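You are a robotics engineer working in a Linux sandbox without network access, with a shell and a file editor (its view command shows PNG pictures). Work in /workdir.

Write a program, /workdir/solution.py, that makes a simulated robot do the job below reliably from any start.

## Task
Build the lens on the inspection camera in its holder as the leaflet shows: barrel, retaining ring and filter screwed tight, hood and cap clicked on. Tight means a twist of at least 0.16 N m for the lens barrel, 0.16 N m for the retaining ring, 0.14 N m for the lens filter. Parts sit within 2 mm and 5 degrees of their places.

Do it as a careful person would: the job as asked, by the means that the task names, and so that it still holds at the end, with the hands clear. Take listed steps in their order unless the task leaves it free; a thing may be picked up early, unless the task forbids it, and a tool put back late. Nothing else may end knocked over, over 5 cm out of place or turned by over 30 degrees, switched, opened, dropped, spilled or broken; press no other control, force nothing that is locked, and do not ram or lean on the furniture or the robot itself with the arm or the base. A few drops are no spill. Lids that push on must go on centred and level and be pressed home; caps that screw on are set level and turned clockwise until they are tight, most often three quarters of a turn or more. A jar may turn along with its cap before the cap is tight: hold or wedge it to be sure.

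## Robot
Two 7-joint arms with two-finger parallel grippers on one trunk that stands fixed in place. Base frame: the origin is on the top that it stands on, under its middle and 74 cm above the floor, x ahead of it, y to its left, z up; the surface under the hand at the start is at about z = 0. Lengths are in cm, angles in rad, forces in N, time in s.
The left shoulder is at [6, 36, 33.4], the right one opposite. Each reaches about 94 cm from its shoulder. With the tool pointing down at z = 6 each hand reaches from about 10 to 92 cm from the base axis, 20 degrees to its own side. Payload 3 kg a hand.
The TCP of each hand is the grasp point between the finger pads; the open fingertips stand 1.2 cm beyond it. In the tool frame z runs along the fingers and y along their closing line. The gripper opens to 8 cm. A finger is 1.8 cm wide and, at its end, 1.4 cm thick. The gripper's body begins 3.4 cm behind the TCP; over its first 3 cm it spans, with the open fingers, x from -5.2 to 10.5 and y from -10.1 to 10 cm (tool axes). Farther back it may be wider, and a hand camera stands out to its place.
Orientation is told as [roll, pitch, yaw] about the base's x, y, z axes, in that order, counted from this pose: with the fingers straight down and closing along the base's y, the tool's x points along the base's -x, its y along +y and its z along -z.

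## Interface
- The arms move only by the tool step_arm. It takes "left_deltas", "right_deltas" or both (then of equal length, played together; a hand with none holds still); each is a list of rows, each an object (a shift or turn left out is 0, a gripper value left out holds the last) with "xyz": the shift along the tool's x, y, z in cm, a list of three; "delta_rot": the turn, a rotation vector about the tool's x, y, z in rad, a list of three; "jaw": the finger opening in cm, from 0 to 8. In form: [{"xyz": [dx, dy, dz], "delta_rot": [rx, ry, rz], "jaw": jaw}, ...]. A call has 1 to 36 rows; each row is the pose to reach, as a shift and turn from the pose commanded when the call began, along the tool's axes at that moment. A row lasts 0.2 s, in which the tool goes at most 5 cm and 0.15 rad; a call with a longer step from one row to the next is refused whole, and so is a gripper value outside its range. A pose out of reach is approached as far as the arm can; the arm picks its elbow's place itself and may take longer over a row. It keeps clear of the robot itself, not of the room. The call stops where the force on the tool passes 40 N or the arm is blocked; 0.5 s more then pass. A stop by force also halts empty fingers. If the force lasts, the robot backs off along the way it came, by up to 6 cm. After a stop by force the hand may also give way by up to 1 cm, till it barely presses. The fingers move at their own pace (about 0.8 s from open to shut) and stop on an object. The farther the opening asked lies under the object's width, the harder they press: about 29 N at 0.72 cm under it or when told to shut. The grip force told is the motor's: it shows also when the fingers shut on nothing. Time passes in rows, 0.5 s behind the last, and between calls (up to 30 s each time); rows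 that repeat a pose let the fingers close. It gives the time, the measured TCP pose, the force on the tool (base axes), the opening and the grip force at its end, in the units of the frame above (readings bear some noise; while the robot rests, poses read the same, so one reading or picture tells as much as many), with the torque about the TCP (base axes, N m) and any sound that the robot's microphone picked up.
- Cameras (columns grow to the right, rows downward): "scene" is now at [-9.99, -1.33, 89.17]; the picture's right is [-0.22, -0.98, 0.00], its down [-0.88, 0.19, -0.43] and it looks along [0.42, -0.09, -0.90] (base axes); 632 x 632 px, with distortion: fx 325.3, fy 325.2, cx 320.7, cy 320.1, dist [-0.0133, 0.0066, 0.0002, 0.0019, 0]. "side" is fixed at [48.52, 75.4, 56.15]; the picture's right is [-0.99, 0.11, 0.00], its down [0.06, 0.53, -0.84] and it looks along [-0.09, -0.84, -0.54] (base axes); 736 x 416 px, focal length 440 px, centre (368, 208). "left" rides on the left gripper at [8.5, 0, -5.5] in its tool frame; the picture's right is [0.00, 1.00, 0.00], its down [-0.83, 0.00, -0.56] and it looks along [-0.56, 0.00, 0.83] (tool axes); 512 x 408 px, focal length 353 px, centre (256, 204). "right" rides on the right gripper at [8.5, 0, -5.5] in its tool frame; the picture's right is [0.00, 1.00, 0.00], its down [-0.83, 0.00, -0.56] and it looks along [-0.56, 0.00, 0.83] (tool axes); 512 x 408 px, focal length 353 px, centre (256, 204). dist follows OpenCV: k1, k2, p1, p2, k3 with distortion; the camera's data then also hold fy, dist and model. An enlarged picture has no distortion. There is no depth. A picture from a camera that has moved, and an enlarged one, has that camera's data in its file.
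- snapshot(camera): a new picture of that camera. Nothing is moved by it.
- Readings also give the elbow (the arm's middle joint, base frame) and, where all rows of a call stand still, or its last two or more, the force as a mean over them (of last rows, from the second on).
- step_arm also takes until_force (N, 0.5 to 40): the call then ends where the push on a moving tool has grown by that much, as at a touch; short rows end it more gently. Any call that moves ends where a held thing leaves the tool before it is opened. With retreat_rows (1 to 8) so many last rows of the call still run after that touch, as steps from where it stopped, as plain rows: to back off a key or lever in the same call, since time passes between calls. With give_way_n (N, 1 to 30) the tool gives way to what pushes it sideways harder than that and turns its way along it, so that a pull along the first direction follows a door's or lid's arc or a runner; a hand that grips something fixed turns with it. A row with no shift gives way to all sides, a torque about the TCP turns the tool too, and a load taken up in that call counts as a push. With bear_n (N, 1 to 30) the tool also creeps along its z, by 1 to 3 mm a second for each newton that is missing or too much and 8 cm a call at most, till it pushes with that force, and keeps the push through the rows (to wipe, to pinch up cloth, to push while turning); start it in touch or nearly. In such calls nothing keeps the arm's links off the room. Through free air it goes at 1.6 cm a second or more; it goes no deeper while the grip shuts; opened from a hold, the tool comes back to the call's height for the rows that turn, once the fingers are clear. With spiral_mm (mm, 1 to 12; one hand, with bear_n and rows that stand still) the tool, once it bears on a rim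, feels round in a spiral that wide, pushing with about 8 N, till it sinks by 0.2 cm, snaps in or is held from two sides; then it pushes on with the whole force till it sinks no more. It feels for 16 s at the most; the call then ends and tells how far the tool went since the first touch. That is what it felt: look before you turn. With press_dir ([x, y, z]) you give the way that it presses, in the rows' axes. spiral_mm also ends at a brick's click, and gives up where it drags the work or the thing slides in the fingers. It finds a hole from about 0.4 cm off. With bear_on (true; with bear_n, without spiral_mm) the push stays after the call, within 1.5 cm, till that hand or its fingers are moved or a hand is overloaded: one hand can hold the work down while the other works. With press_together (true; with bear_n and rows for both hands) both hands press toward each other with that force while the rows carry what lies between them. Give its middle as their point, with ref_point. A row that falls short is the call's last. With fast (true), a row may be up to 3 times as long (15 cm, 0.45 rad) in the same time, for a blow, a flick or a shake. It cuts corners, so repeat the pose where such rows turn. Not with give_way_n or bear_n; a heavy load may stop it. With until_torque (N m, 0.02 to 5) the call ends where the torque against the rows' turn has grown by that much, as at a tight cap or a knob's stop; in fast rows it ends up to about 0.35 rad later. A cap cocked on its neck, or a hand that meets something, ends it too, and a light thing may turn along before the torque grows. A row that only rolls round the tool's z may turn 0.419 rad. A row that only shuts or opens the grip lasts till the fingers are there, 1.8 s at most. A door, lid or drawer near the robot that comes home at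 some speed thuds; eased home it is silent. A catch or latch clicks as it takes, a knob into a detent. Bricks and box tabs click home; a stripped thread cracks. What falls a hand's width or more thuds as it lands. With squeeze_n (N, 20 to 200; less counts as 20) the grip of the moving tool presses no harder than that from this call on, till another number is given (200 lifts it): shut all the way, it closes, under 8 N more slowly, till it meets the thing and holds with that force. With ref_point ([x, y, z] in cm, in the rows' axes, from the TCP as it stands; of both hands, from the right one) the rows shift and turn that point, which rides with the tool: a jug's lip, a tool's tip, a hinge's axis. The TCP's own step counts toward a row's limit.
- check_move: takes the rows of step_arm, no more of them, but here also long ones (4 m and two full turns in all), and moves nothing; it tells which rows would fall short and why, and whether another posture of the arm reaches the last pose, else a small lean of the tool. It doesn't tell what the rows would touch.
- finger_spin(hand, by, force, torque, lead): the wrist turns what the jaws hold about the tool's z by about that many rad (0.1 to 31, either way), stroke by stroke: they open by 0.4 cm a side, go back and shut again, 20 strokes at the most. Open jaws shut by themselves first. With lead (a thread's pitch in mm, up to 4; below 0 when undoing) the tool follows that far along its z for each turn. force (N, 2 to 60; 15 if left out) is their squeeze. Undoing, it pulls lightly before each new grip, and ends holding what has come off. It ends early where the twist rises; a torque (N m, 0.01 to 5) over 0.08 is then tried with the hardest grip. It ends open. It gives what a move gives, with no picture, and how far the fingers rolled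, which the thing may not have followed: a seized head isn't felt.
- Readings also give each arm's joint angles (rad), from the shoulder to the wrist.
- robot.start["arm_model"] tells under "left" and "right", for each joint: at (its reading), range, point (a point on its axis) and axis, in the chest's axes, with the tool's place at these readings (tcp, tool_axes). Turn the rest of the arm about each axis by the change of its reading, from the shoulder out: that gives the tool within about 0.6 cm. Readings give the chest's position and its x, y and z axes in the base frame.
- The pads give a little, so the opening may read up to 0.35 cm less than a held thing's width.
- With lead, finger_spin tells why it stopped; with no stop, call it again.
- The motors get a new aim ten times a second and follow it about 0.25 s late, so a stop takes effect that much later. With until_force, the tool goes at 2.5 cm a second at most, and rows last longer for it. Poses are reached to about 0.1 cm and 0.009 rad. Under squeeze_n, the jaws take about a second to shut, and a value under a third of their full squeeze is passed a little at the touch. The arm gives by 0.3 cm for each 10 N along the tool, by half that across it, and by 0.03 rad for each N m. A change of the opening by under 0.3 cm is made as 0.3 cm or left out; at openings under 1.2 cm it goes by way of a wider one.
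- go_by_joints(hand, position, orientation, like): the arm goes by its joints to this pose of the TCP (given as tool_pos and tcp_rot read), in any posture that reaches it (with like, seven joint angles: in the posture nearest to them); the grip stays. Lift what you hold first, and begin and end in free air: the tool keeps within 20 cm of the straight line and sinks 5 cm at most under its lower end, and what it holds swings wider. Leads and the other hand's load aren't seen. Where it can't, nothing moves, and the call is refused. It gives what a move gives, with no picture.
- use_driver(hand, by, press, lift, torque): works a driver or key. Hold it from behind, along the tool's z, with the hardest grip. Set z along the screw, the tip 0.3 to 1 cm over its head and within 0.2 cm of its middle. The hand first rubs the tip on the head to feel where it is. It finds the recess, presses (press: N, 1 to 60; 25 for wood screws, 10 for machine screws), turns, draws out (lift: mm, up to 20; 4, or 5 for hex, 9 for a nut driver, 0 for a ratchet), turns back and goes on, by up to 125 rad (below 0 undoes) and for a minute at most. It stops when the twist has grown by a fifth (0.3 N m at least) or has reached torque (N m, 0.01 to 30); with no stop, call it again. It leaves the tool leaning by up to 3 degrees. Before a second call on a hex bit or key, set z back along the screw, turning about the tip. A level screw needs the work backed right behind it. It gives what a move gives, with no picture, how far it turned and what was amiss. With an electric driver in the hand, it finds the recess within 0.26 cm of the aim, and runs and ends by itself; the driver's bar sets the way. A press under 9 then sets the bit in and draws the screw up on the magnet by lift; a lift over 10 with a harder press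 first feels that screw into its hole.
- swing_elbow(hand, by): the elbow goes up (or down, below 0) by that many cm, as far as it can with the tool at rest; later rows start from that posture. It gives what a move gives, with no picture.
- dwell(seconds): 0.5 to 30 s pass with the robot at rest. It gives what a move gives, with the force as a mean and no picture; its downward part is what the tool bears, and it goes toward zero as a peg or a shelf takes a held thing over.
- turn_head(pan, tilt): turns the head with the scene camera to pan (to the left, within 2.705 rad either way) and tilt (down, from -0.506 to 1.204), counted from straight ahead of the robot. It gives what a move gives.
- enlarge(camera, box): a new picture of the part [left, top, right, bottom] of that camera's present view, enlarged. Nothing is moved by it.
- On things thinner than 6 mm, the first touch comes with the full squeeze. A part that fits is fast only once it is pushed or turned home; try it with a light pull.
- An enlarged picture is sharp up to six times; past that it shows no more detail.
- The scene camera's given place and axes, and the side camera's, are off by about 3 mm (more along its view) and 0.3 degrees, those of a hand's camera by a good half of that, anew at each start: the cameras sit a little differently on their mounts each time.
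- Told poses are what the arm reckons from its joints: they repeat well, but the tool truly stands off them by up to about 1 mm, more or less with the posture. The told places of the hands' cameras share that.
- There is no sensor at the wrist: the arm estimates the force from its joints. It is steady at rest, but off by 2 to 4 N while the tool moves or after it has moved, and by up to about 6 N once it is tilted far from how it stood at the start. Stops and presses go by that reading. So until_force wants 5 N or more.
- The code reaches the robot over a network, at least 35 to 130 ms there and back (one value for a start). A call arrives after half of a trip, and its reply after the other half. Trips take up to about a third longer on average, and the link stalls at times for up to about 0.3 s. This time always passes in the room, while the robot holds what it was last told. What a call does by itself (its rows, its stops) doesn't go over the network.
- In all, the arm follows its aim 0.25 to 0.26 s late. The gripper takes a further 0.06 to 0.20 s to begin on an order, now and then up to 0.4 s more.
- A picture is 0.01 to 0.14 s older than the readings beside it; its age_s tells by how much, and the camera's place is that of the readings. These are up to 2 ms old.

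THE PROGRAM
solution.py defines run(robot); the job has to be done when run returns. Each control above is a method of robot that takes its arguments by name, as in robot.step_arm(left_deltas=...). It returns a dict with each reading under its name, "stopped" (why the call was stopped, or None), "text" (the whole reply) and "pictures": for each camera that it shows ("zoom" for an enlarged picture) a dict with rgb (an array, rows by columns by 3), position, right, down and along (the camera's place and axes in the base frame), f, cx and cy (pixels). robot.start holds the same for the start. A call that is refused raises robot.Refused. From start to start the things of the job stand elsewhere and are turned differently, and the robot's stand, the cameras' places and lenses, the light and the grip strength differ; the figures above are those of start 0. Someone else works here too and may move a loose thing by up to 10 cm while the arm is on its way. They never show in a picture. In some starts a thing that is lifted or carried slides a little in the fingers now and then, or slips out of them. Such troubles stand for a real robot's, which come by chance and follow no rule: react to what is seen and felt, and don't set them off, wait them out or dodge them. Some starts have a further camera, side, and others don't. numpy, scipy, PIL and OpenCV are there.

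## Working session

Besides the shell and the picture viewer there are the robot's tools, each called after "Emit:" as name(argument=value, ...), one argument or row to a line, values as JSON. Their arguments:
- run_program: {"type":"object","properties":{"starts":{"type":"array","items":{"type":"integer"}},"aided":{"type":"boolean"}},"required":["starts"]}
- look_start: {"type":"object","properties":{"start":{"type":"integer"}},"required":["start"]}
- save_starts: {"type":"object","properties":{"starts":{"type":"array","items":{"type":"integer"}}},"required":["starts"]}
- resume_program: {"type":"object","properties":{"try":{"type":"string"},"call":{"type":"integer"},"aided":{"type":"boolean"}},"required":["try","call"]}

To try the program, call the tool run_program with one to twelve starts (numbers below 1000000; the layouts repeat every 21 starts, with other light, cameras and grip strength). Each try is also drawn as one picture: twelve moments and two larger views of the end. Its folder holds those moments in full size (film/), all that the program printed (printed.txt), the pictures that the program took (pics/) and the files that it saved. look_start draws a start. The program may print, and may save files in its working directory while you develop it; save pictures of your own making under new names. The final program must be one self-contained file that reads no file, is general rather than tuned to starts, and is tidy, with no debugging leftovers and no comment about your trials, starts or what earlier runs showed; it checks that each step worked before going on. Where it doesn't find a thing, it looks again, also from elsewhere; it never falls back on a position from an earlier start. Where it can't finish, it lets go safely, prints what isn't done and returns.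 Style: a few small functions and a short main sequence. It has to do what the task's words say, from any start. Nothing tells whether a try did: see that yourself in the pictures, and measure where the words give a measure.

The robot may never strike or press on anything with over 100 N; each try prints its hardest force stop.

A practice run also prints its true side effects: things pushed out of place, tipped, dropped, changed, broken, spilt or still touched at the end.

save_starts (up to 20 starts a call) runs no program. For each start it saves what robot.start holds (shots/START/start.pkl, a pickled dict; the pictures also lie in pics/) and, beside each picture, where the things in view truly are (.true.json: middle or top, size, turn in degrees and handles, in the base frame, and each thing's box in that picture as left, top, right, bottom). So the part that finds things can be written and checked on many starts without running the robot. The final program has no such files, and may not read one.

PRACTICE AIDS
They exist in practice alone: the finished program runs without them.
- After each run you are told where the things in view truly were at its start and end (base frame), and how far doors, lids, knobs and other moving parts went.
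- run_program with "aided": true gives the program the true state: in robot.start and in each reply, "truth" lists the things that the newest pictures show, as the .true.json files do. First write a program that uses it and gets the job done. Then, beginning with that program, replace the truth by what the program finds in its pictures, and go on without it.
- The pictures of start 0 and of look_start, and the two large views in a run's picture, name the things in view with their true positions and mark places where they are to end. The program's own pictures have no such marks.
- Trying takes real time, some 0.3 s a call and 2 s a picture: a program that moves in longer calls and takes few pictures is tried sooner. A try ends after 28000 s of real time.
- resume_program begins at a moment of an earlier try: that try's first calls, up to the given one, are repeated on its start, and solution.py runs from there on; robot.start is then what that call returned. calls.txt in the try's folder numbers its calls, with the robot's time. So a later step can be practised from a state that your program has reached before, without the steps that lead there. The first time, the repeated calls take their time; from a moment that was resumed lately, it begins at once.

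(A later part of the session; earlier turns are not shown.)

```bash
cd /workdir; cat src/g_job.py
```

```text
# ---------------------------------------------------------------- the job

VIEWPOINTS = ((27, 11, 0, 0), (29, 11, 0, 20), (29, 11, 0, 42), (29, 34, 0, 42), (29, 34, 0, 20), (27, 34, 0, 0),
              (33, 24, 80, 0))              # of each hand's camera: x, y to its own side, yaw, tilt
OUTSKIRTS = ((40, 46, 45, 10), (22, 50, 90, 0), (24, 54, 0, 55), (24, 17, 0, 55))       # for what has rolled away
MOUNT_VIEWS = ((0, 0, 10), (0, 5, 3.5), (0, 0, 3), (80, 0, 3), (-80, 0, 3), (-170, 0, 3))   # twist, aside, above
PROUD = {"set": 0.0, "screw": 0.3, "click": 0.15}   # how far over its seat a part rests till it is fastened
TIGHT, TIGHT_ENOUGH = 0.3, 0.21             # N m
PITCH = 0.75                                # mm
TRIES = 12


def camera_fit(views, top):
    """The camera's error and the mount's top that best explain where each picture shows that top."""
    def misses(v):
        result = [v[:3] / 0.2, v[3:6] / 0.004]
        for picture, seen in views:
            local, corrected = (seen - picture.position) @ picture.axes, picture.corrected(v[:6])
            miss = ([*v[6:], top[2]] - corrected.position) @ corrected.axes - local
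            result.append(miss @ axes_about(unit(local)) / [0.015, 0.015, 0.1])
        return np.concatenate(result)
    fit = least_squares(misses, np.r_[np.zeros(6), top[:2]], loss="soft_l1", x_scale="jac")
    log("camera", fit.x[:3], fit.x[3:6] * 1000, fit.x[6:], (fit.fun[6:].reshape(-1, 3) * [0.15, 0.15, 1]).ravel())  #dev
    return fit.x[:6], np.r_[fit.x[6:], top[2]]


def ended_tight(stopped):
    """Whether a spin's reason for stopping tells of enough twist."""
    twist = re.search(r"([\d.]+) N m", stopped or "")
    return float(twist[1]) >= TIGHT_ENOUGH if twist else "torque asked" in (stopped or "")


class Job:
    def __init__(self, robot):
        readings = dict(robot.start)
        self.arms = [Arm(robot, name, readings) for name in ("left", "right")]
        self.bench = Bench()
        self.planner = Planner(self.bench, self.arms)
        self.active = self.arms[0]          # only one arm works at a time; the other waits aside
        self.searches = 0                   # how many have left a part unfound

    # -- getting about

    def travel(self, arm, goal, then=()):
        """Goes there if there is a clear way, and on from there; returns whether it did."""
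        if goal is not arm.home:
            self.park(self.arms[arm is self.arms[0]])
            self.active = arm
        jaw = 2 * arm.load.radius if arm.load else 8
        postures = self.planner.hand_room(arm.load, [goal], jaw)[0] > 0 and self.planner.postures(arm, [goal, *then])
        if postures and not any("no clear posture" in arm.objections([pose]) for pose in (goal, *then)):
            for height, posture in itertools.product((5, 1), postures):
                way = self.planner.route(arm, posture, jaw, height)
                if way and arm.swing(way, goal) and not (then and "short" in arm.objections(then)):
                    return True
        return False

    def park(self, *arms):
        for arm in arms or self.by_turns():
            if np.linalg.norm(arm.aim[0] - arm.home[0]) > 1 and not self.travel(arm, arm.home):
                raise Trouble(f"the {arm.name} arm has no way out")

    def by_turns(self):
        return sorted(self.arms, key=lambda arm: arm is not self.active)

    def reach_lens(self, arm, aside, high, low):
        """Goes beside the lens, in a posture from which the TCP can go down its axis between these heights."""
        for twist in np.roll([0, -30, 30, -60, 60, -90, 90], -self.planner.whim):
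            R = arm.facing(arm.mount, deg(twist))
            R = arm.righted(R) if arm.load else R
            over, home = ((np.r_[arm.mount[:2], z], R) for z in (high, low))
            if self.travel(arm, (over[0] - aside * R[:, 0], R), [over, home]):
                return
        raise Trouble("the lens is out of reach")

    # -- finding things

    def tour(self):
        """Yields the hand cameras' pictures from all over the bench, from elsewhere after a search in vain."""
        shift = np.sin(self.searches * np.array([2.4, 1.3, 4.0])) * [3, 5, 2]
        for arm in self.by_turns():
            for x, y, yaw, tilt in VIEWPOINTS + OUTSKIRTS * any(part.astray for part in self.bench.loose()):
                R = tool_axes(arm.side * deg(yaw), deg(tilt))
                if self.travel(arm, (shift + [x, arm.side * y, 38] - R @ CAMERA_PLACE, R)):
                    arm.open()
                    yield arm, arm.picture()
                else: log("no way to viewpoint", arm.name, x, y, yaw, tilt)  #dev

    def locate(self):
        """Finds the loose parts by an enlarged look at every spot; at first the mount too, and later also what has tumbled."""
        bench, looked = self.bench, []
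        first = bench.mount.foot is None
        sightings = [(part, replace(part), 0.25) for part in bench.loose() if part.foot is not None]    # for want of a better
        for part in bench.loose():
            part.astray |= part.foot is None and not first
        for arm, picture in self.tour():
            for spot in find_spots(picture):
                known = any(score > 0.5 and body(seen).distance(spot) < 0.5 for _, seen, score in sightings)
                if not known and bench.in_sight(spot, picture.position) and sum(apart(spot, s) < 2.5 for s in looked) < 2:
                    looked.append(spot)
                    zoom = arm.picture(spot, 7.5)
                    for part in bench.loose() + [bench.mount] * first:
                        sightings += [(part, *guess) for guess in bench.guesses(part, spot, zoom, 4)]
        if first:
            mounts = [(score, seen) for part, seen, score in sightings if part is bench.mount and score > 0.1]
            if not mounts:
                self.searches += 1
                raise Trouble("the camera is not to be seen")
            bench.mount = replace(max(mounts, key=lambda found: found[0])[1], patch=None)
        bench.assign(sightings)
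        self.searches += any(part.foot is None for part in bench.loose())
        log("located", len(looked), [p.name for p in bench.loose() if p.foot is None], [(p.name, p.middle, p.axis, round(max(s for q, _, s in sightings if q is p), 2)) for p in bench.loose() if p.astray and p.foot is not None])  #dev

    def calibrate(self, arm):
        """Finds how the hand's camera truly sits, from views of the mount from all round."""
        mount, views = self.bench.mount, []
        arm.camera_error = np.zeros(6)
        for twist, aside, above in MOUNT_VIEWS:
            R = arm.facing(mount.top, deg(twist))
            if self.travel(arm, (mount.top + above * UP - aside * R[:, 0], R)):
                picture = arm.picture(mount.middle, 4)
                seen, fit = recognise([mount], picture, grid(span(1, 0.1), span(1, 0.1), [0]), rise=0.2, lean=0)
                note(picture, seen, "mount", fit)  #dev
                if fit > 0.15:
                    views.append((picture, seen.top))
        if len(views) < 3:
            raise Trouble("the camera's mount is not to be seen")
        arm.camera_error, arm.mount = camera_fit(views, mount.top)
        mount.foot = arm.mount - mount.height * UP

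    def survey(self):
        self.park()
        self.bench.learn([picture for _, picture in self.tour()])
        self.bench.mount = replace(MOUNT)
        self.locate()
        for arm in self.by_turns():
            self.calibrate(arm)

    # -- handling a part

    def inspect(self, arm, part, pose):
        """Measures a loose part from close by; returns the pose of the grasp moved along with it."""
        picture = arm.picture(part.middle, max(part.radius, part.height / 2) + 2)
        lying = abs(part.axis[2]) < 0.7
        guesses = [part.turned(turn(yaw * UP) @ part.axis) for yaw in span(0.15 * lying, 0.05)]
        seen, fit = recognise(guesses, picture, grid(span(1, 0.1), span(1, 0.1), [0]), part, lean=0.01 + 0.02 * lying)
        if not self.bench.is_propped(part):
            seen = self.bench.at_rest(seen)
        if part.astray:
            fits = [(seen, fit * 0.8 ** self.bench.is_propped(part)), *self.bench.guesses(part, part.middle, picture, 1.5)]
            seen, fit = max(fits, key=lambda found: found[1] + sum(likeness(found[0], view, **LOOSELY) for view in part.views))
            seen, part.views = right_way_round(seen, picture), (*part.views[-2:], picture)
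        fit = max(fit, likeness(seen, picture, rise=0.3))   # its distance may be a little off
        note(picture, seen, "inspect", fit, seen.foot - part.foot, seen.axis)  #dev
        swung, alike = turn(np.cross(part.axis, seen.axis) * UP), part.axis @ seen.axis > math.cos(deg(15))
        pose = seen.middle + swung @ (pose[0] - part.middle), swung @ pose[1]
        if fit < 0.28:
            self.bench.lose(part)
            raise Trouble(f"the {part.name} is not where it was")
        part.move_to(seen)
        if not alike:
            raise Trouble(f"the {part.name} lies otherwise than it seemed")
        return pose

    def take(self, part):
        """Lifts the part; returns the arm and how awkward its grasp is."""
        for arm, pose, jaw, awkward in self.planner.picks(part, self.arms, self.active)[:150]:
            if self.travel(arm, withdrawn(pose), [raised(pose, 3), pose]):
                break
        else:
            if self.planner.whim % 3 == 2:
                self.bench.lose(part)
                self.searches += 1
            raise Trouble(f"the {part.name} is out of reach")
        log("take", part.name, arm.name, "twist", arm.twist(*pose), "z", pose[1][:, 2], "jaw", jaw, "awkward", awkward, pose[0])  #dev
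        arm.open()
        pose = self.inspect(arm, part, pose)
        above = part.middle[2] + part.depth + 2.8 - pose[0][2]
        arm.go([raised(pose, above)], jaw=jaw)
        pose = self.inspect(arm, part, pose)
        arm.follow([raised(pose, above), pose], step=0.6, until_force=10)
        log("  down", arm.pose()[0] - pose[0])  #dev
        seen = replace(part)
        part.move_to(None)
        if np.linalg.norm(arm.pose()[0] - pose[0]) > 0.45:
            raise Trouble(f"something bars the way to the {part.name}")
        arm.grasp(seen)
        arm.rise(2.5)
        return arm, awkward

    def examine(self, arm):
        """Measures how the load sits in the fingers, in which it may have slid."""
        if not arm.holds():
            raise Trouble(f"the {arm.load.name} has slipped out")
        part, (p, R) = arm.carried(), arm.pose()
        picture = arm.picture(part.middle, max(part.radius, part.height / 2) + 1.7)
        seen, fit = recognise([part], picture, grid(span(0.3, 0.1), span(0.1, 0.1), [0]) @ R.T, part, lean=0.03)
        guesses = [part.swung(R[:, 1] * lean, p) for lean in span(0.5, 0.1)]
        free = recognise(guesses, picture, grid(span(1.2, 0.1), [0], span(1.2, 0.1)) @ R.T, **LOOSELY)
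        slid, better = best_of(polish(*free, picture), polish(seen, fit, picture))
        note(picture, seen, "held", fit, R.T @ (seen.foot - part.foot), np.degrees(R.T @ (seen.axis - part.axis)), "| free", better, R.T @ (slid.foot - part.foot), np.degrees(R.T @ (slid.axis - part.axis)), "gap", arm.read("finger_gap"))  #dev
        doubt = fit * np.linalg.norm(slid.axis - part.axis) + 0.08 * np.linalg.norm(slid.foot - part.foot)
        if better > 1.25 * fit + doubt:                     # the greater the change, the plainer it has to show
            seen, fit = slid, better
        if not part.tall and seen.axis @ part.axis > math.cos(deg(3.5)):    # a picture does not tell so slight a lean
            seen, _ = refine(seen.turned(part.axis), picture, lean=0)
        if fit > 0.2:
            arm.hold(seen)

    def put_down(self, arm):
        """Sets the load down at a free place."""
        part = self.bench.named(arm.load.name)
        self.examine(arm)
        for rest, pose in itertools.islice(self.planner.rests(arm), 20):
            if self.travel(arm, raised(pose, 2), [pose, withdrawn(pose)]):
                break
        else:                                               # with no way from here, it goes straight down
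            rest = self.bench.at_rest(arm.carried())
            pose = arm.bringing(rest.foot, arm.aim[1])
            if self.planner.hand_room(arm.load, [raised(pose, by) for by in (0.5, 2, 4)], part.jaw).min() < -0.1:
                raise Trouble(f"there is no room to set the {part.name} down")
        axis = pose[1] @ arm.load.axis
        self.examine(arm)
        if pose[1] @ arm.load.axis @ axis < math.cos(deg(15)):
            raise Trouble(f"the {part.name} has turned in the fingers")
        pose, fall = setting(arm, self.bench.floor(rest.middle), arm.righted(pose[1], axis))
        log("put down", arm.twist(*pose), pose[1][:, 2], pose[0], "axis", axis, "fall", fall)  #dev
        arm.go([raised(pose, 1)], step=0.5, until_force=12)
        arm.follow([raised(pose, -0.15 * (fall == 0))], step=0.15, until_force=6)
        log("  set", arm.pose()[0] - pose[0])  #dev
        if arm.pose()[0][2] > pose[0][2] + 0.7:
            raise Trouble(f"something is in the way of the {part.name}")
        part.move_to(rest)
        arm.release(part.jaw)
        arm.go([withdrawn(arm.aim)], step=1.5)

    def fetch(self, part):
        """Takes the part standing and from above, setting it down on the way if that needs a new grasp."""
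        for _ in range(4):
            arm, awkward = self.take(part)
            if not awkward:
                return arm
            self.put_down(arm)
        raise Trouble(f"the {part.name} cannot be taken from above")

    def make_room(self, part):
        """Moves what the lens would bar once it is taller, and what bars the way to this part."""
        others = [other for other in self.bench.loose() if other is not part and other.foot is not None]
        for other in others:
            if self.bench.near_lens(other, 16) and self.planner.will_be_barred(other):
                self.put_down(self.take(other)[0])
        for other in sorted(others, key=lambda other: apart(other.middle, part.middle)):
            if apart(other.middle, part.middle) < 10 and not self.planner.within_reach(part) and self.planner.within_reach(other):
                self.put_down(self.take(other)[0])

    # -- building

    def in_place(self, arm, part, proud=0.0):
        """The part as it would sit on the lens."""
        among = [other for other in self.bench.built if other is not part]
        return replace(part, foot=np.r_[arm.mount[:2], part.seat + proud], axis=UP, patch=None, among=among)

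    def find_entry(self, arm):
        """The middle of the lens's front."""
        front = self.bench.front()
        expected = self.in_place(arm, front)
        picture = arm.picture(expected.top, front.radius + 1)
        seen, fit = recognise([expected], picture, grid(span(0.5, 0.05), span(0.5, 0.05), [0]), expected, rise=0, lean=0.004)
        note(picture, seen, "top", fit, seen.top - expected.top)  #dev
        if fit < 0.15:
            if self.planner.whim and front.joint == "set" and front is not self.bench.mount:
                self.bench.built.pop().move_to(None)        # not seen again: it may have been knocked off
            raise Trouble(f"the {front.name} is not to be seen on the lens")
        return np.r_[(seen.top + np.clip(expected.top - seen.top, -0.03, 0.03))[:2], self.bench.lens_height()]

    def insert(self, arm, part):
        """Lowers the load onto the lens till it sits or the palm is down, and lets go of it."""
        below = arm.load.foot[2]
        self.reach_lens(arm, 5, self.bench.lens_height() + 1.5 + below, part.seat + below)
        self.examine(arm)
        if arm.load.foot[2] - TIP > part.shoulder - 0.2:
            raise Trouble(f"the {part.name} has slid in the fingers")
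        entry = self.find_entry(arm)
        start = arm.bringing(entry + 0.25 * UP, arm.righted(arm.aim[1]))
        arm.go([raised(start, 1.2), start], step=1, until_force=12)
        arm.home_in(start)
        lowest = max(part.seat - 0.2, entry[2] + 0.4 - PALM - arm.load.foot[2])
        deep_enough = max(lowest, part.seat) + 0.65 * min(entry[2] - part.seat, 0.9)
        for force in (7, 9, 11):
            arm.follow([raised(arm.aim, lowest - arm.carried().foot[2])], step=0.15, until_force=force)
            log("  lowered", arm.carried().foot - [*entry[:2], part.seat], arm.read("ft_force"), "gap", arm.read("finger_gap"))  #dev
            if arm.carried().foot[2] < deep_enough or not arm.holds(fully=True):
                part.move_to(part.at(np.r_[entry[:2], part.seat]))
                return arm.release(part.jaw)
        raise Trouble(f"the {part.name} does not go in")

    def surround(self, arm, part):
        """Sets the open fingers upright round the part on the lens, as far down as the palm allows."""
        z = max(part.seat + PROUD[part.joint] / 2 + part.grip + TIP, self.bench.lens_height() + 0.4 - PALM)
        if apart(arm.aim[0], part.foot) > 1.5:
            self.reach_lens(arm, 0, max(self.bench.lens_height(), part.top[2]) + 4, z)
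        arm.go([(np.r_[part.foot[:2], z], tool_axes(yaw_of(arm.aim[1])))], step=1, jaw=part.jaw, until_force=12)

    def look_at_seat(self, arm, part):
        """The part as it is seen on the lens, or None, and whether that is in its place."""
        needed = 0.52 if part.ends_alike and self.planner.whim < 2 else 0.28    # the bare barrel looks a little like a ring
        expected, best = self.in_place(arm, part, PROUD[part.joint]), (None, needed)
        for rise in (0, 2, 3):
            if rise:
                arm.rise(rise, jaw=8)
            picture = arm.picture(expected.middle, max(part.radius, part.height / 2) + 1.5)
            shifts = grid(span(0.3, 0.1), span(0.3, 0.1), np.arange(0, 1.5, 0.1))
            seen, fit = recognise([expected], picture, shifts, expected, rise=0.1, lean=0.04)
            note(picture, seen, "seat", fit, seen.foot - expected.foot, np.degrees(seen.axis[:2]))  #dev
            off = seen.middle - expected.middle
            if fit > needed and off[2] < 0.25 and np.linalg.norm(off) < 0.55 and seen.axis[2] > math.cos(deg(6)):
                return seen, True
            best = best_of(best, (seen, fit))
        return best[0], False

    def screw(self, arm, part):
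        """Turns the part clockwise till it is tight, and right off again if it jams early or never bites."""
        rolled = 0
        for torque in (TIGHT, TIGHT, TIGHT, TIGHT_ENOUGH, TIGHT_ENOUGH):
            self.surround(arm, part)
            reply = arm.spin(by=13, torque=torque, lead=PITCH)
            rolled += reply["fingers rolled"]
            if ended_tight(reply["stopped"]):
                if rolled > 9:
                    return
                break
        for _ in range(4):
            if part.engaged:
                self.surround(arm, part)
                part.engaged = "come off" not in (arm.spin(by=-13, lead=-PITCH)["stopped"] or "")
        arm.grip(part.jaw)
        raise Trouble(f"the {part.name} does not screw on")

    def click(self, arm, part):
        """Presses the part with the fingertips on its rim till it snaps."""
        for force, swing in ((28, 0), (36, 1), (36, -2)):
            arm.go([(part.top + (TIP + 0.7) * UP, arm.aim[1])], step=1)
            arm.go([(arm.aim[0], turn(swing * UP) @ arm.aim[1])], jaw=part.width - 1.5)
            arm.grip(part.width - 1.5)
            arm.follow([raised(arm.aim, -2.2)], step=0.08, until_force=force)
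            log("  press", arm.pose()[0] - part.top - TIP * UP, arm.read("ft_force"), arm.snapped)  #dev
            arm.follow([(part.top + (TIP + 0.7) * UP, arm.aim[1])], step=0.5)
            if arm.snapped:
                return
        arm.grip(part.jaw)
        raise Trouble(f"the {part.name} does not click on")

    def take_off(self, arm, part, seen):
        """Takes hold of a part that sits badly on the lens, if it is there at all."""
        if seen:
            arm.grip(part.jaw)
            self.surround(arm, part)
        part.move_to(None)
        if seen:
            arm.grasp(seen)

    def build_next(self):
        """Builds the next part in. One that is nowhere on the bench may have dropped onto the lens."""
        part = self.bench.loose()[0]
        if part.foot is None:
            self.locate()
        if part.foot is None:
            part.move_to(self.in_place(self.active, part))
        if not self.bench.near_lens(part, 1):
            self.make_room(part)
            self.insert(self.fetch(part), part)
        arm = self.active
        self.surround(arm, part)
        seen, sits = self.look_at_seat(arm, part)
        if not (sits or part.engaged or arm.snapped):
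            self.take_off(arm, part, seen)
            raise Trouble(f"the {part.name} did not go home")
        if part.joint != "set":
            part.engaged = True
            (self.screw if part.joint == "screw" else self.click)(arm, part)
        self.bench.built.append(part)
        arm.snapped = False

    # -- after each step

    def clear_off(self):
        """Lifts the working hand clear of the lens or the bench, and empties it."""
        arm, bench = self.active, self.bench
        at_lens = bench.mount.foot is not None and apart(arm.aim[0], bench.mount.foot) < 4
        if arm.load and not arm.holds(fully=at_lens):       # there the fingers may have shut on the barrel
            part = bench.named(arm.load.name)
            part.move_to(self.in_place(arm, part) if bench.near_lens(arm.carried(), 0.5) else None)
            arm.load = None
        if not arm.load and arm.read("grasp_force") > 5:
            arm.grip(min(arm.read("finger_gap") + 1.2, 8))
        lowest = min(arm.aim[0][2] - TIP, arm.carried().lowest if arm.load else math.inf)
        free = max(part.top[2] for part in (bench.mount, *bench.parts) if bench.near_lens(part, 1)) + 2.3 if at_lens else 4.5
        if lowest < free - 0.3:
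            arm.follow([raised(arm.aim, free - lowest)], step=1.5)
        if arm.load:
            self.put_down(arm)

    def persist(self, step):
        """Tries a step till it works, unless the arms keep meeting things."""
        for self.planner.whim in range(TRIES):
            try:
                self.clear_off()
                return step()
            except (Trouble, ValueError) as trouble:        # a fit to a useless picture ends in the latter
                reason = str(trouble)
                log("TROUBLE", self.active.robot.n, repr(trouble), *([] if isinstance(trouble, Trouble) else [__import__('traceback').format_exc()]))  #dev
            if sum(arm.knocks for arm in self.arms) > 2:
                break
        raise Trouble(reason)

    def let_go(self):
        """Lowers what the hand still holds till it touches, and leaves it there."""
        arm = self.active
        if arm.load:
            arm.follow([raised(arm.aim, -arm.carried().lowest)], step=0.3, until_force=6)
            arm.release(arm.load.jaw)
            arm.go([withdrawn(arm.aim)], step=1, until_force=12)

    def give_up(self):
        for step in (self.clear_off, self.let_go, self.park):
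            with suppress(Trouble, ValueError):
                step()


def run(robot):
    job = Job(robot)
    try:
        job.persist(job.survey)
        while job.bench.loose():
            job.persist(job.build_next)
        job.persist(job.park)
    except Trouble as trouble:
        job.give_up()
        print(f"Stopped, as {trouble}. Not built in: {', '.join(part.name for part in job.bench.loose()) or 'nothing'}.")
```

```bash
cd /workdir; cp -r src old/src_v11b 2>/dev/null; for f in dev/t70.py dev/t71.py dev/t76.py dev/t77.py dev/t78.py dev/devhead.py dev/r1.py dev/lay.py; do echo "=== $f"; cat $f; done; nproc; ls runs | tail -30
```

```text
=== dev/t70.py
from data import *
import json,cv2
from notes import draw
S=src()
def pic(run,n):
    f=glob.glob(f'/workdir/runs/{run}/pics/{n:03d}_*.png')[0]
    c=json.load(open(f.replace('.png','.json')))
    return S.Picture(np.array(c['position']),np.stack([c['right'],c['down'],c['along']],1),c['f'],(c['cx'],c['cy']),cv2.imread(f)[:,:,::-1].copy())
if __name__=='__main__':
  np.set_printoptions(precision=3,suppress=True)
  run='049_start1006'
  P={p.name:p for p in S.PARTS}
  built=[p.at(np.array([30.8,2.2,p.seat])) for p in S.PARTS[:11]]
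  ims=[];labs=[]
  for n in (774,776,778):
    p=pic(run,n)
    exp=S.replace(P['retaining ring'],foot=np.array([30.8,2.2,12.0]),axis=S.UP,patch=None,among=built)
    shifts=S.grid(S.span(0.3,0.1),S.span(0.3,0.1),np.arange(0,1.5,0.1))
    seen,fit=S.recognise([exp],p,shifts,exp,rise=0.1,lean=0.04)
    print(n,fit,seen.middle,seen.axis,S.colour_match(seen,p))
    ims.append(draw(S,seen,p));labs.append(f'{n} {fit:.2f}')
    s2,f2=S.polish(seen,fit,p)
    print('  pol',f2,s2.middle,s2.axis,S.colour_match(s2,p))
    ims.append(draw(S,s2,p));labs.append(f'{n} pol {f2:.2f}')
  # held
  p=pic(run,767)
  R=p.axes@S.CAMERA_AXES.T; tcp=p.position-R@S.CAMERA_PLACE
  print(tcp,R)
  g=P['retaining ring'].at(tcp-np.array([0,0,1.7]))
  seen,fit=S.recognise([g],p,S.grid(S.span(.5,.1),S.span(.5,.1),[0]),g,lean=0.03)
  print('held',fit,R.T@(seen.foot-tcp),R.T@seen.axis)
  ims.append(draw(S,seen,p));labs.append('held')
  s2,f2=S.polish(seen,fit,p); print('held pol',f2,R.T@(s2.foot-tcp),R.T@s2.axis)
  ims.append(draw(S,s2,p));labs.append('held pol')
  p=pic(run,768)
  b=S.replace(built[7],patch=None,among=built[:7]+built[8:])
  seen,fit=S.recognise([b],p,S.grid(S.span(.5,.05),S.span(.5,.05),[0]),b,rise=0,lean=0.004)
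  print('entry',fit,seen.top)
  ims.append(draw(S,seen,p));labs.append('entry')
  mont(ims,3,'/tmp/m.png',1,labs)
=== dev/t71.py
from t70 import *
import re
np.set_printoptions(precision=3,suppress=True)
P={p.name:p for p in S.PARTS}
S.log=lambda *a:None
def tool(p):
    R=p.axes@S.CAMERA_AXES.T; return p.position-R@S.CAMERA_PLACE,R
def nums(run):
    return sorted((int(os.path.basename(f).split('_')[0]),os.path.basename(f).split('_')[1][:-4]) for f in glob.glob(f'/workdir/runs/{run}/pics/*.png'))
def calibrate(run,axis):
    # the first 12 or so zooms that look at the mount from close by
    mount=S.replace(S.MOUNT,patch=None).at(np.array([*axis,4.6])); groups=[]; last=-9
    for n,k in nums(run):
        if k!='zoom' or n>330: continue
        p=pic(run,n); t,R=tool(p)
        if S.apart(t,axis)<5.6 and 7<t[2]<16 and R[2,2]<-0.99 and abs(t[2]-np.array([15.2,8.7,8.2])).min()<0.4:
            seen,fit=S.recognise([mount],p,S.grid(S.span(1,.1),S.span(1,.1),[0]),rise=0.2,lean=0)
            if abs(t[2]-15.2)<0.4: groups.append([])
            if fit>0.15 and groups: groups[-1].append((p,seen.top))
    return [S.camera_fit(g[:6],mount.top) for g in groups[:2]]
if __name__=='__main__':
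  for run,axis,held,entry,seat,k in (('049_start1006',(30.8,2.2),767,768,774,11),('049_start1007',(25.8,-7.8),1021,1022,1028,12)):
    C=calibrate(run,axis); print(run,C)
    ims=[];labs=[]
    for err,top in C:
        built=[p.at(np.array([*top[:2],p.seat])) for p in S.PARTS[:k]]
        p=pic(run,held); t,R=tool(p); p=p.corrected(err); part=S.PARTS[k]
        g=part.at(t-np.array([0,0,1.2+part.grip]))
        seen,fit=S.recognise([g],p,S.grid(S.span(.3,.1),S.span(.1,.1),[0])@R.T,g,lean=0.03)
        guesses=[g.swung(R[:,1]*lean,t) for lean in S.span(0.5,0.1)]
        free=S.recognise(guesses,p,S.grid(S.span(1.2,.1),[0],S.span(1.2,.1))@R.T,**S.LOOSELY)
        slid,better=S.best_of(S.polish(*free,p),S.polish(seen,fit,p))
        print(' held',fit,R.T@(seen.foot-t),R.T@seen.axis,'free',better,R.T@(slid.foot-t),R.T@slid.axis)
        ims+= [draw(S,seen,p),draw(S,slid,p)]; labs+=['held','free']
        p=pic(run,entry).corrected(err)
        front=built[7] if k==11 else built[11]
        b=S.replace(front,patch=None,among=[q for q in built if q is not front])
        seen,fit=S.recognise([b],p,S.grid(S.span(.5,.05),S.span(.5,.05),[0]),b,rise=0,lean=0.004)
        s2,f2=S.refine(b,p,rise=0,lean=0.004)
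        print(' entry',fit,seen.top,'local',f2,S.colour_match(s2,p),s2.top,'tcp at seat',tool(pic(run,seat))[0])
        ims.append(draw(S,seen,p));labs.append('entry')
    mont(ims,3,f'/tmp/m{k}.png',1,labs)
=== dev/t76.py
from t71 import *
import notes
D=pickle.load(open('pairs049.pkl','rb')); cases=[]
for s,(C,pairs) in D.items():
    run=f'049_start{s}'
    idx=[i for i,(n,t,_) in enumerate(pairs) if t[2]>21][0]
    for n,t,_ in pairs[idx+1:]:
        z=t[2]; k=None
        cases.append((s,n,z,C))
def built_for(top,k): return [q.at(np.array([*top[:2],q.seat])) for q in S.PARTS[:k]]
def front_of(built,i): return S.replace(built[i],patch=None,among=[q for q in built if q is not built[i]])
G=S.grid(S.span(.5,.05),S.span(.5,.05),[0])
last={}
for s,n,z,C in cases:
    prev=last.get(s,[]); 
    if z<16.4 and not any(v>17 for v in prev): k=8 if not prev else 9
    elif 17<z<17.6: k=10
    elif z<16.4: k=11
    else: continue
    last[s]=prev+[z]; rows=[]
    for err,top in C:
        p=pic(f'049_start{s}',n+1).corrected(err); B=built_for(top,k); b=front_of(B,7); c=front_of(B,6)
        loc,fl=S.refine(b,p,rise=0,lean=0.004); fl*=S.colour_match(loc,p)
        rows.append((S.apart(loc.top,b.top),p,b,c,loc,fl))
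    _,p,b,c,loc,fl=max(rows,key=lambda r:r[5]-2*r[0])
    far=G[np.linalg.norm(G,axis=1)>0.25]
    alts=[]
    for g,_ in S.search(b,p.reduced(min(1,13/p.scale(b.middle))),far,6):
        q,f=S.refine(g,p,rise=0,lean=0.004)
        if S.apart(q.top,loc.top)>0.12: alts.append(f*S.colour_match(q,p))
    cs,fc=S.recognise([c],p,G,c,rise=0,lean=0.004); calts=[]
    for g,_ in S.search(c,p.reduced(min(1,13/p.scale(c.middle))),far,6):
        q,f=S.refine(g,p,rise=0,lean=0.004)
        if S.apart(q.top,cs.top)>0.12: calts.append(f*S.colour_match(q,p))
    b2,f2=S.refine(b.at(b.foot+cs.foot-c.foot),p,rise=0,lean=0.004)
    print(s,n,k,f'barrel {fl:.2f} off {S.apart(loc.top,b.top):.2f} false {max(alts+[0]):.2f} | cell {fc:.2f} off {S.apart(cs.top,loc.top):.2f} false {max(calts+[0]):.2f} | two-step diff {S.apart(b2.top,loc.top):.3f}',flush=True)
=== dev/t77.py
from t71 import *
D=pickle.load(open('pairs049.pkl','rb')); ims=[];labs=[]
for s,n,k in ((1003,612,9),(1003,650,9),(1006,615,9),(1006,658,9),(1006,688,10),(1008,623,9)):
    run=f'049_start{s}'; C=D[s][0]; part=S.PARTS[k]; res=[]
    for err,top in C:
        p=pic(run,n); t,R=tool(p); p=p.corrected(err)
        g=part.at(t-np.array([0,0,1.2+part.grip]))
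        seen,fit=S.recognise([g],p,S.grid(S.span(.3,.1),S.span(.1,.1),[0])@R.T,g,lean=0.03)
        guesses=[g.swung(R[:,1]*lean,t) for lean in S.span(0.5,0.1)]
        free=S.recognise(guesses,p,S.grid(S.span(1.2,.1),[0],S.span(1.2,.1))@R.T,**S.LOOSELY)
        slid,better=S.best_of(S.polish(*free,p),S.polish(seen,fit,p))
        doubt = fit * np.linalg.norm(slid.axis - g.axis) + 0.08 * np.linalg.norm(slid.foot - g.foot)
        print(s,n,' held',round(fit,2),R.T@(seen.foot-t),R.T@seen.axis,'free',round(better,2),R.T@(slid.foot-t),R.T@slid.axis, better>1.25*fit+doubt)
        res.append((abs((R.T@(seen.foot-t))[1]),seen,slid,p,fit,better))
    _,seen,slid,p,fit,better=min(res,key=lambda r:r[0])
    ims+= [draw(S,seen,p),draw(S,slid,p)]; labs+=[f'{s} {n} held {fit:.2f}',f'free {better:.2f}']
mont(ims,4,'/tmp/m.png',0.8,labs)
=== dev/t78.py
from data import *
import re,collections,notes
S=src(); D=collections.defaultdict(list)
num=lambda s:np.array([float(v) for v in s.replace(',',' ').split()])
for f in sorted(glob.glob('/workdir/runs/04[3-8]*/log.txt')):
    run=f.split('/')[-2]
    try: N=pickle.load(open(f.replace('log.txt','notes.pkl'),'rb'))
    except Exception: continue
    L=open(f).read().split('\n'); held=None
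    for i,l in enumerate(L):
        m=re.match(r"\s+\[(\d+)\] (held|top) (.*?) [\d.]+ \[.*true \[(.*?)\] \[(.*?)\] (\d+) seen",l)
        if not m or int(m[1])>=len(N): continue
        what,name,foot,axis,among,d,fit=N[int(m[1])]
        part=[p for p in S.PARTS if p.name==name][0]; R=d['axes']@S.CAMERA_AXES.T
        if what=='held' and not part.tall:
            import cv2
            d=dict(d); d['rgb']=cv2.imdecode(d['rgb'],1); p=S.Picture(**d)
            q=part.at(foot,axis)
            if int(m[6])<=1 and axis[2]>0.99:
                q,_=S.refine(q.turned(-R[:,2]),p,lean=0)
                held=(name,R.T@np.r_[q.middle[:2]-num(m[4]),0],q.foot[2]-num(m[5])[0],(R.T@axis)[0],int(m[1]))
        elif what=='top' and held and held[4]==int(m[1])-1:
            top=R.T@np.r_[(foot+axis*part.height/2)[:2]-num(m[4]),0]
            D[held[0]].append((*(held[1]-top)[:2],held[2],held[3],*held[1][:2]))
for k,v in D.items():
    v=np.array(v); print(f'{k:18s}',len(v),'miss x,y, dz, lean, held x,y: mean',v.mean(0).round(3),'sd',v.std(0).round(3))
=== dev/devhead.py


import pickle, time, os
np.set_printoptions(precision=2, suppress=True, linewidth=200)
LOG = open('log.txt', 'w')
def log(*a):
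    a = [round(float(v), 2) if isinstance(v, (float, np.floating)) else v for v in a]
    print(*a, file=LOG, flush=True)
    if a[0] in ('TROUBLE', 'located', 'put down', 'FAULT'): print(*a, flush=True)
def plain(p): return {k: getattr(p, k) for k in ('position', 'axes', 'f', 'centre', 'rgb')}
NOTES = []; TRUTH = [{}]
def note(picture, seen, what, *a):
    log(f"  [{len(NOTES)}]", what, seen.name, *a, *(["| true", t['centre'][:2], t['foot_top_z'], t['tilt'], "seen", seen.middle[:2], seen.foot[2]] if (t := TRUTH[0].get(seen.name)) else []))
    d = plain(picture); d['rgb'] = cv2.imencode('.png', d['rgb'])[1]
    NOTES.append((what, seen.name, seen.foot, seen.axis, [(p.name, p.foot) for p in seen.among], d, a[0]))
class Counted:
    def __init__(s, robot): s.r = robot; s.start = robot.start; s.n = 0; s.last = {}; s.clock = 0
    def __getattr__(s, k):
        f = getattr(s.r, k)
        if not callable(f) or k == 'Refused': return f
        def g(**a):
            r = f(**a); s.n += 1
            for line_ in r['text'].split('\n'):
                if any(w in line_.lower() for w in ('sound', 'heard', 'click', 'thud', 'crack')): log('   ~', s.n, line_[:200])
            if r.get('stopped'): log('   !', s.n, k, r["stopped"].replace("; the commanded pose now lies on the row's line, as far along as the tool got", "").replace("the force on the tool changed by as much as was asked", "touch")[:200])
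            if k == 'enlarge' and 'truth' in r: s.truth = {t['name']: t for t in r['truth']}; TRUTH[0] = s.truth
            s.last = r; s.clock = r.get('clock', s.clock); return r
        return g
def save_state(job, robot, tag):
    b = job.bench
    st = dict(n=robot.n, model=robot.start['arm_model'], chest=robot.start['chest position'], parts=[(p.foot, p.axis) for p in b.parts], mount=b.mount.foot, built=len(b.built),
              trays=[(t.middle, t.axes, t.half, t.rounding) for t in b.trays], leaflet=[(t.middle, t.axes, t.half, t.rounding) for t in b.leaflet], limits=b.limits,
              arms=[(a.camera_error, a.mount, a.offsets, a.aim, a.load and (a.load.name, a.load.foot, a.load.axis)) for a in job.arms], readings={k: v for k, v in job.arms[0].readings.items() if k.startswith(('left_', 'right_'))},
              active=job.active and job.active.name)
    pickle.dump(st, open(f'state_{tag}.pkl', 'wb')); log('STATE', tag, 'call', robot.n, 'clock', robot.clock)
def load_state(robot, f):
    st = pickle.load(open(f, 'rb')); robot.n = st['n']
    robot.start = {'arm_model': st['model'], 'chest position': st['chest'], **st['readings'], **{k: v for k, v in robot.start.items() if k.startswith(('left_', 'right_'))}}
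    job = Job(robot); b = job.bench
    for p, (f_, a) in zip(b.parts, st['parts']): p.foot, p.axis = f_, a
    b.mount.foot, b.mount.axis, b.mount.patch = st['mount'], UP, None; b.built = b.parts[:st['built']]; b.trays = [Block(*t) for t in st['trays']]; b.leaflet = [Block(*t) for t in st['leaflet']]; b.limits = st['limits']
    for a, (e, m, o, aim, load) in zip(job.arms, st['arms']):
        a.camera_error, a.mount, a.offsets, a.aim = e, m, o, aim
        if load: a.load = [p for p in b.parts if p.name == load[0]][0].at(*load[1:])
        if a.name == st['active']: job.active = a
    return job
=== dev/r1.py


def run(robot):
    robot = Counted(robot); t0 = time.time()
    job = load_state(robot, '/workdir/dev/state.pkl') if robot.start['clock'] > 1 else Job(robot)
    try:
        if job.bench.mount.foot is None:
            job.persist(job.survey); save_state(job, robot, 0)
        while job.bench.loose():
            job.persist(job.build_next); save_state(job, robot, len(job.bench.built))
    except Trouble as trouble:
        print("GAVE UP", trouble)
    finally:
        save_state(job, robot, 'end')
        pickle.dump(NOTES, open('notes.pkl', 'wb'))
    try: job.persist(job.park)
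    except Trouble as trouble: print("NO PARK", trouble)
    print("END calls", robot.n, "real", round(time.time() - t0), "cpu", round(time.process_time()))
=== dev/lay.py
# cache of layouts (bench furniture + true parts)
from fake import *
def layouts(S,which=None):
    fn='/workdir/dev/lay.pkl'; L=pickle.load(open(fn,'rb')) if os.path.exists(fn) else {}
    for f in sorted(glob.glob('/workdir/runs/01[3-9]_*/D.pkl'))+['/workdir/runs/012_start13/D.pkl']:
        n=int(f.split('start')[1].split('/')[0])%21
        if n in L: continue
        T,W,Z,_=pickle.load(open(f,'rb')); b=S.Bench(); b.learn([S.Picture(**w) for _,w in W])
        m=max((b.guess(b.mount,s,S.Picture(**z),3) for _,s,z in Z),key=lambda q:q[1])[0]; P=[]
        for p in b.parts:
            t=T[p.name]; c=np.array(t['centre'])
            if 'barrel' in p.name:
                G=[b.guess(p,s,S.Picture(**z),4) for _,s,z in Z if S.apart(s,c)<5] or [b.guess(p,c,S.Picture(**w),1) for _,w in W if S.Picture(**w).shows(c)]
                g=max(G,key=lambda q:q[1])[0]; P.append((g.foot,g.axis))
            else: P.append((np.r_[c[:2],t['foot_top_z'][0]],S.UP))
        tb=lambda B:[(t.middle,t.axes,t.half,t.rounding) for t in B]
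        L[n]=dict(mount=m.foot,parts=P,trays=tb(b.trays),leaflet=tb(b.leaflet),limits=b.limits); pickle.dump(L,open(fn,'wb'))
    for n in sorted(L):
        if which and n not in which: continue
        st=L[n]; r=Fake(n,S); job=S.Job(r); b=job.bench
        for p,(f_,a) in zip(b.parts,st['parts']): p.foot,p.axis=f_,a
        b.mount.foot,b.mount.axis=st['mount'],S.UP; b.trays=[S.Block(*t) for t in st['trays']]; b.leaflet=[S.Block(*t) for t in st['leaflet']]; b.limits=st['limits']
        for a in job.arms: job.park(a); a.mount=b.mount.top
        yield n,r,job
2
045_start33
045_start34
045_start35
045_start36
046_start35
046_start37
046_start38
046_start39
046_start40
046_start41
047_start43
047_start48
047_start52
047_start55
047_start58
047_start61
048_start40
049_start1000
049_start1001
049_start1002
049_start1003
049_start1004
049_start1005
049_start1006
049_start1007
049_start1008
049_start1009
049_start1010
049_start1011
050_start1006
```

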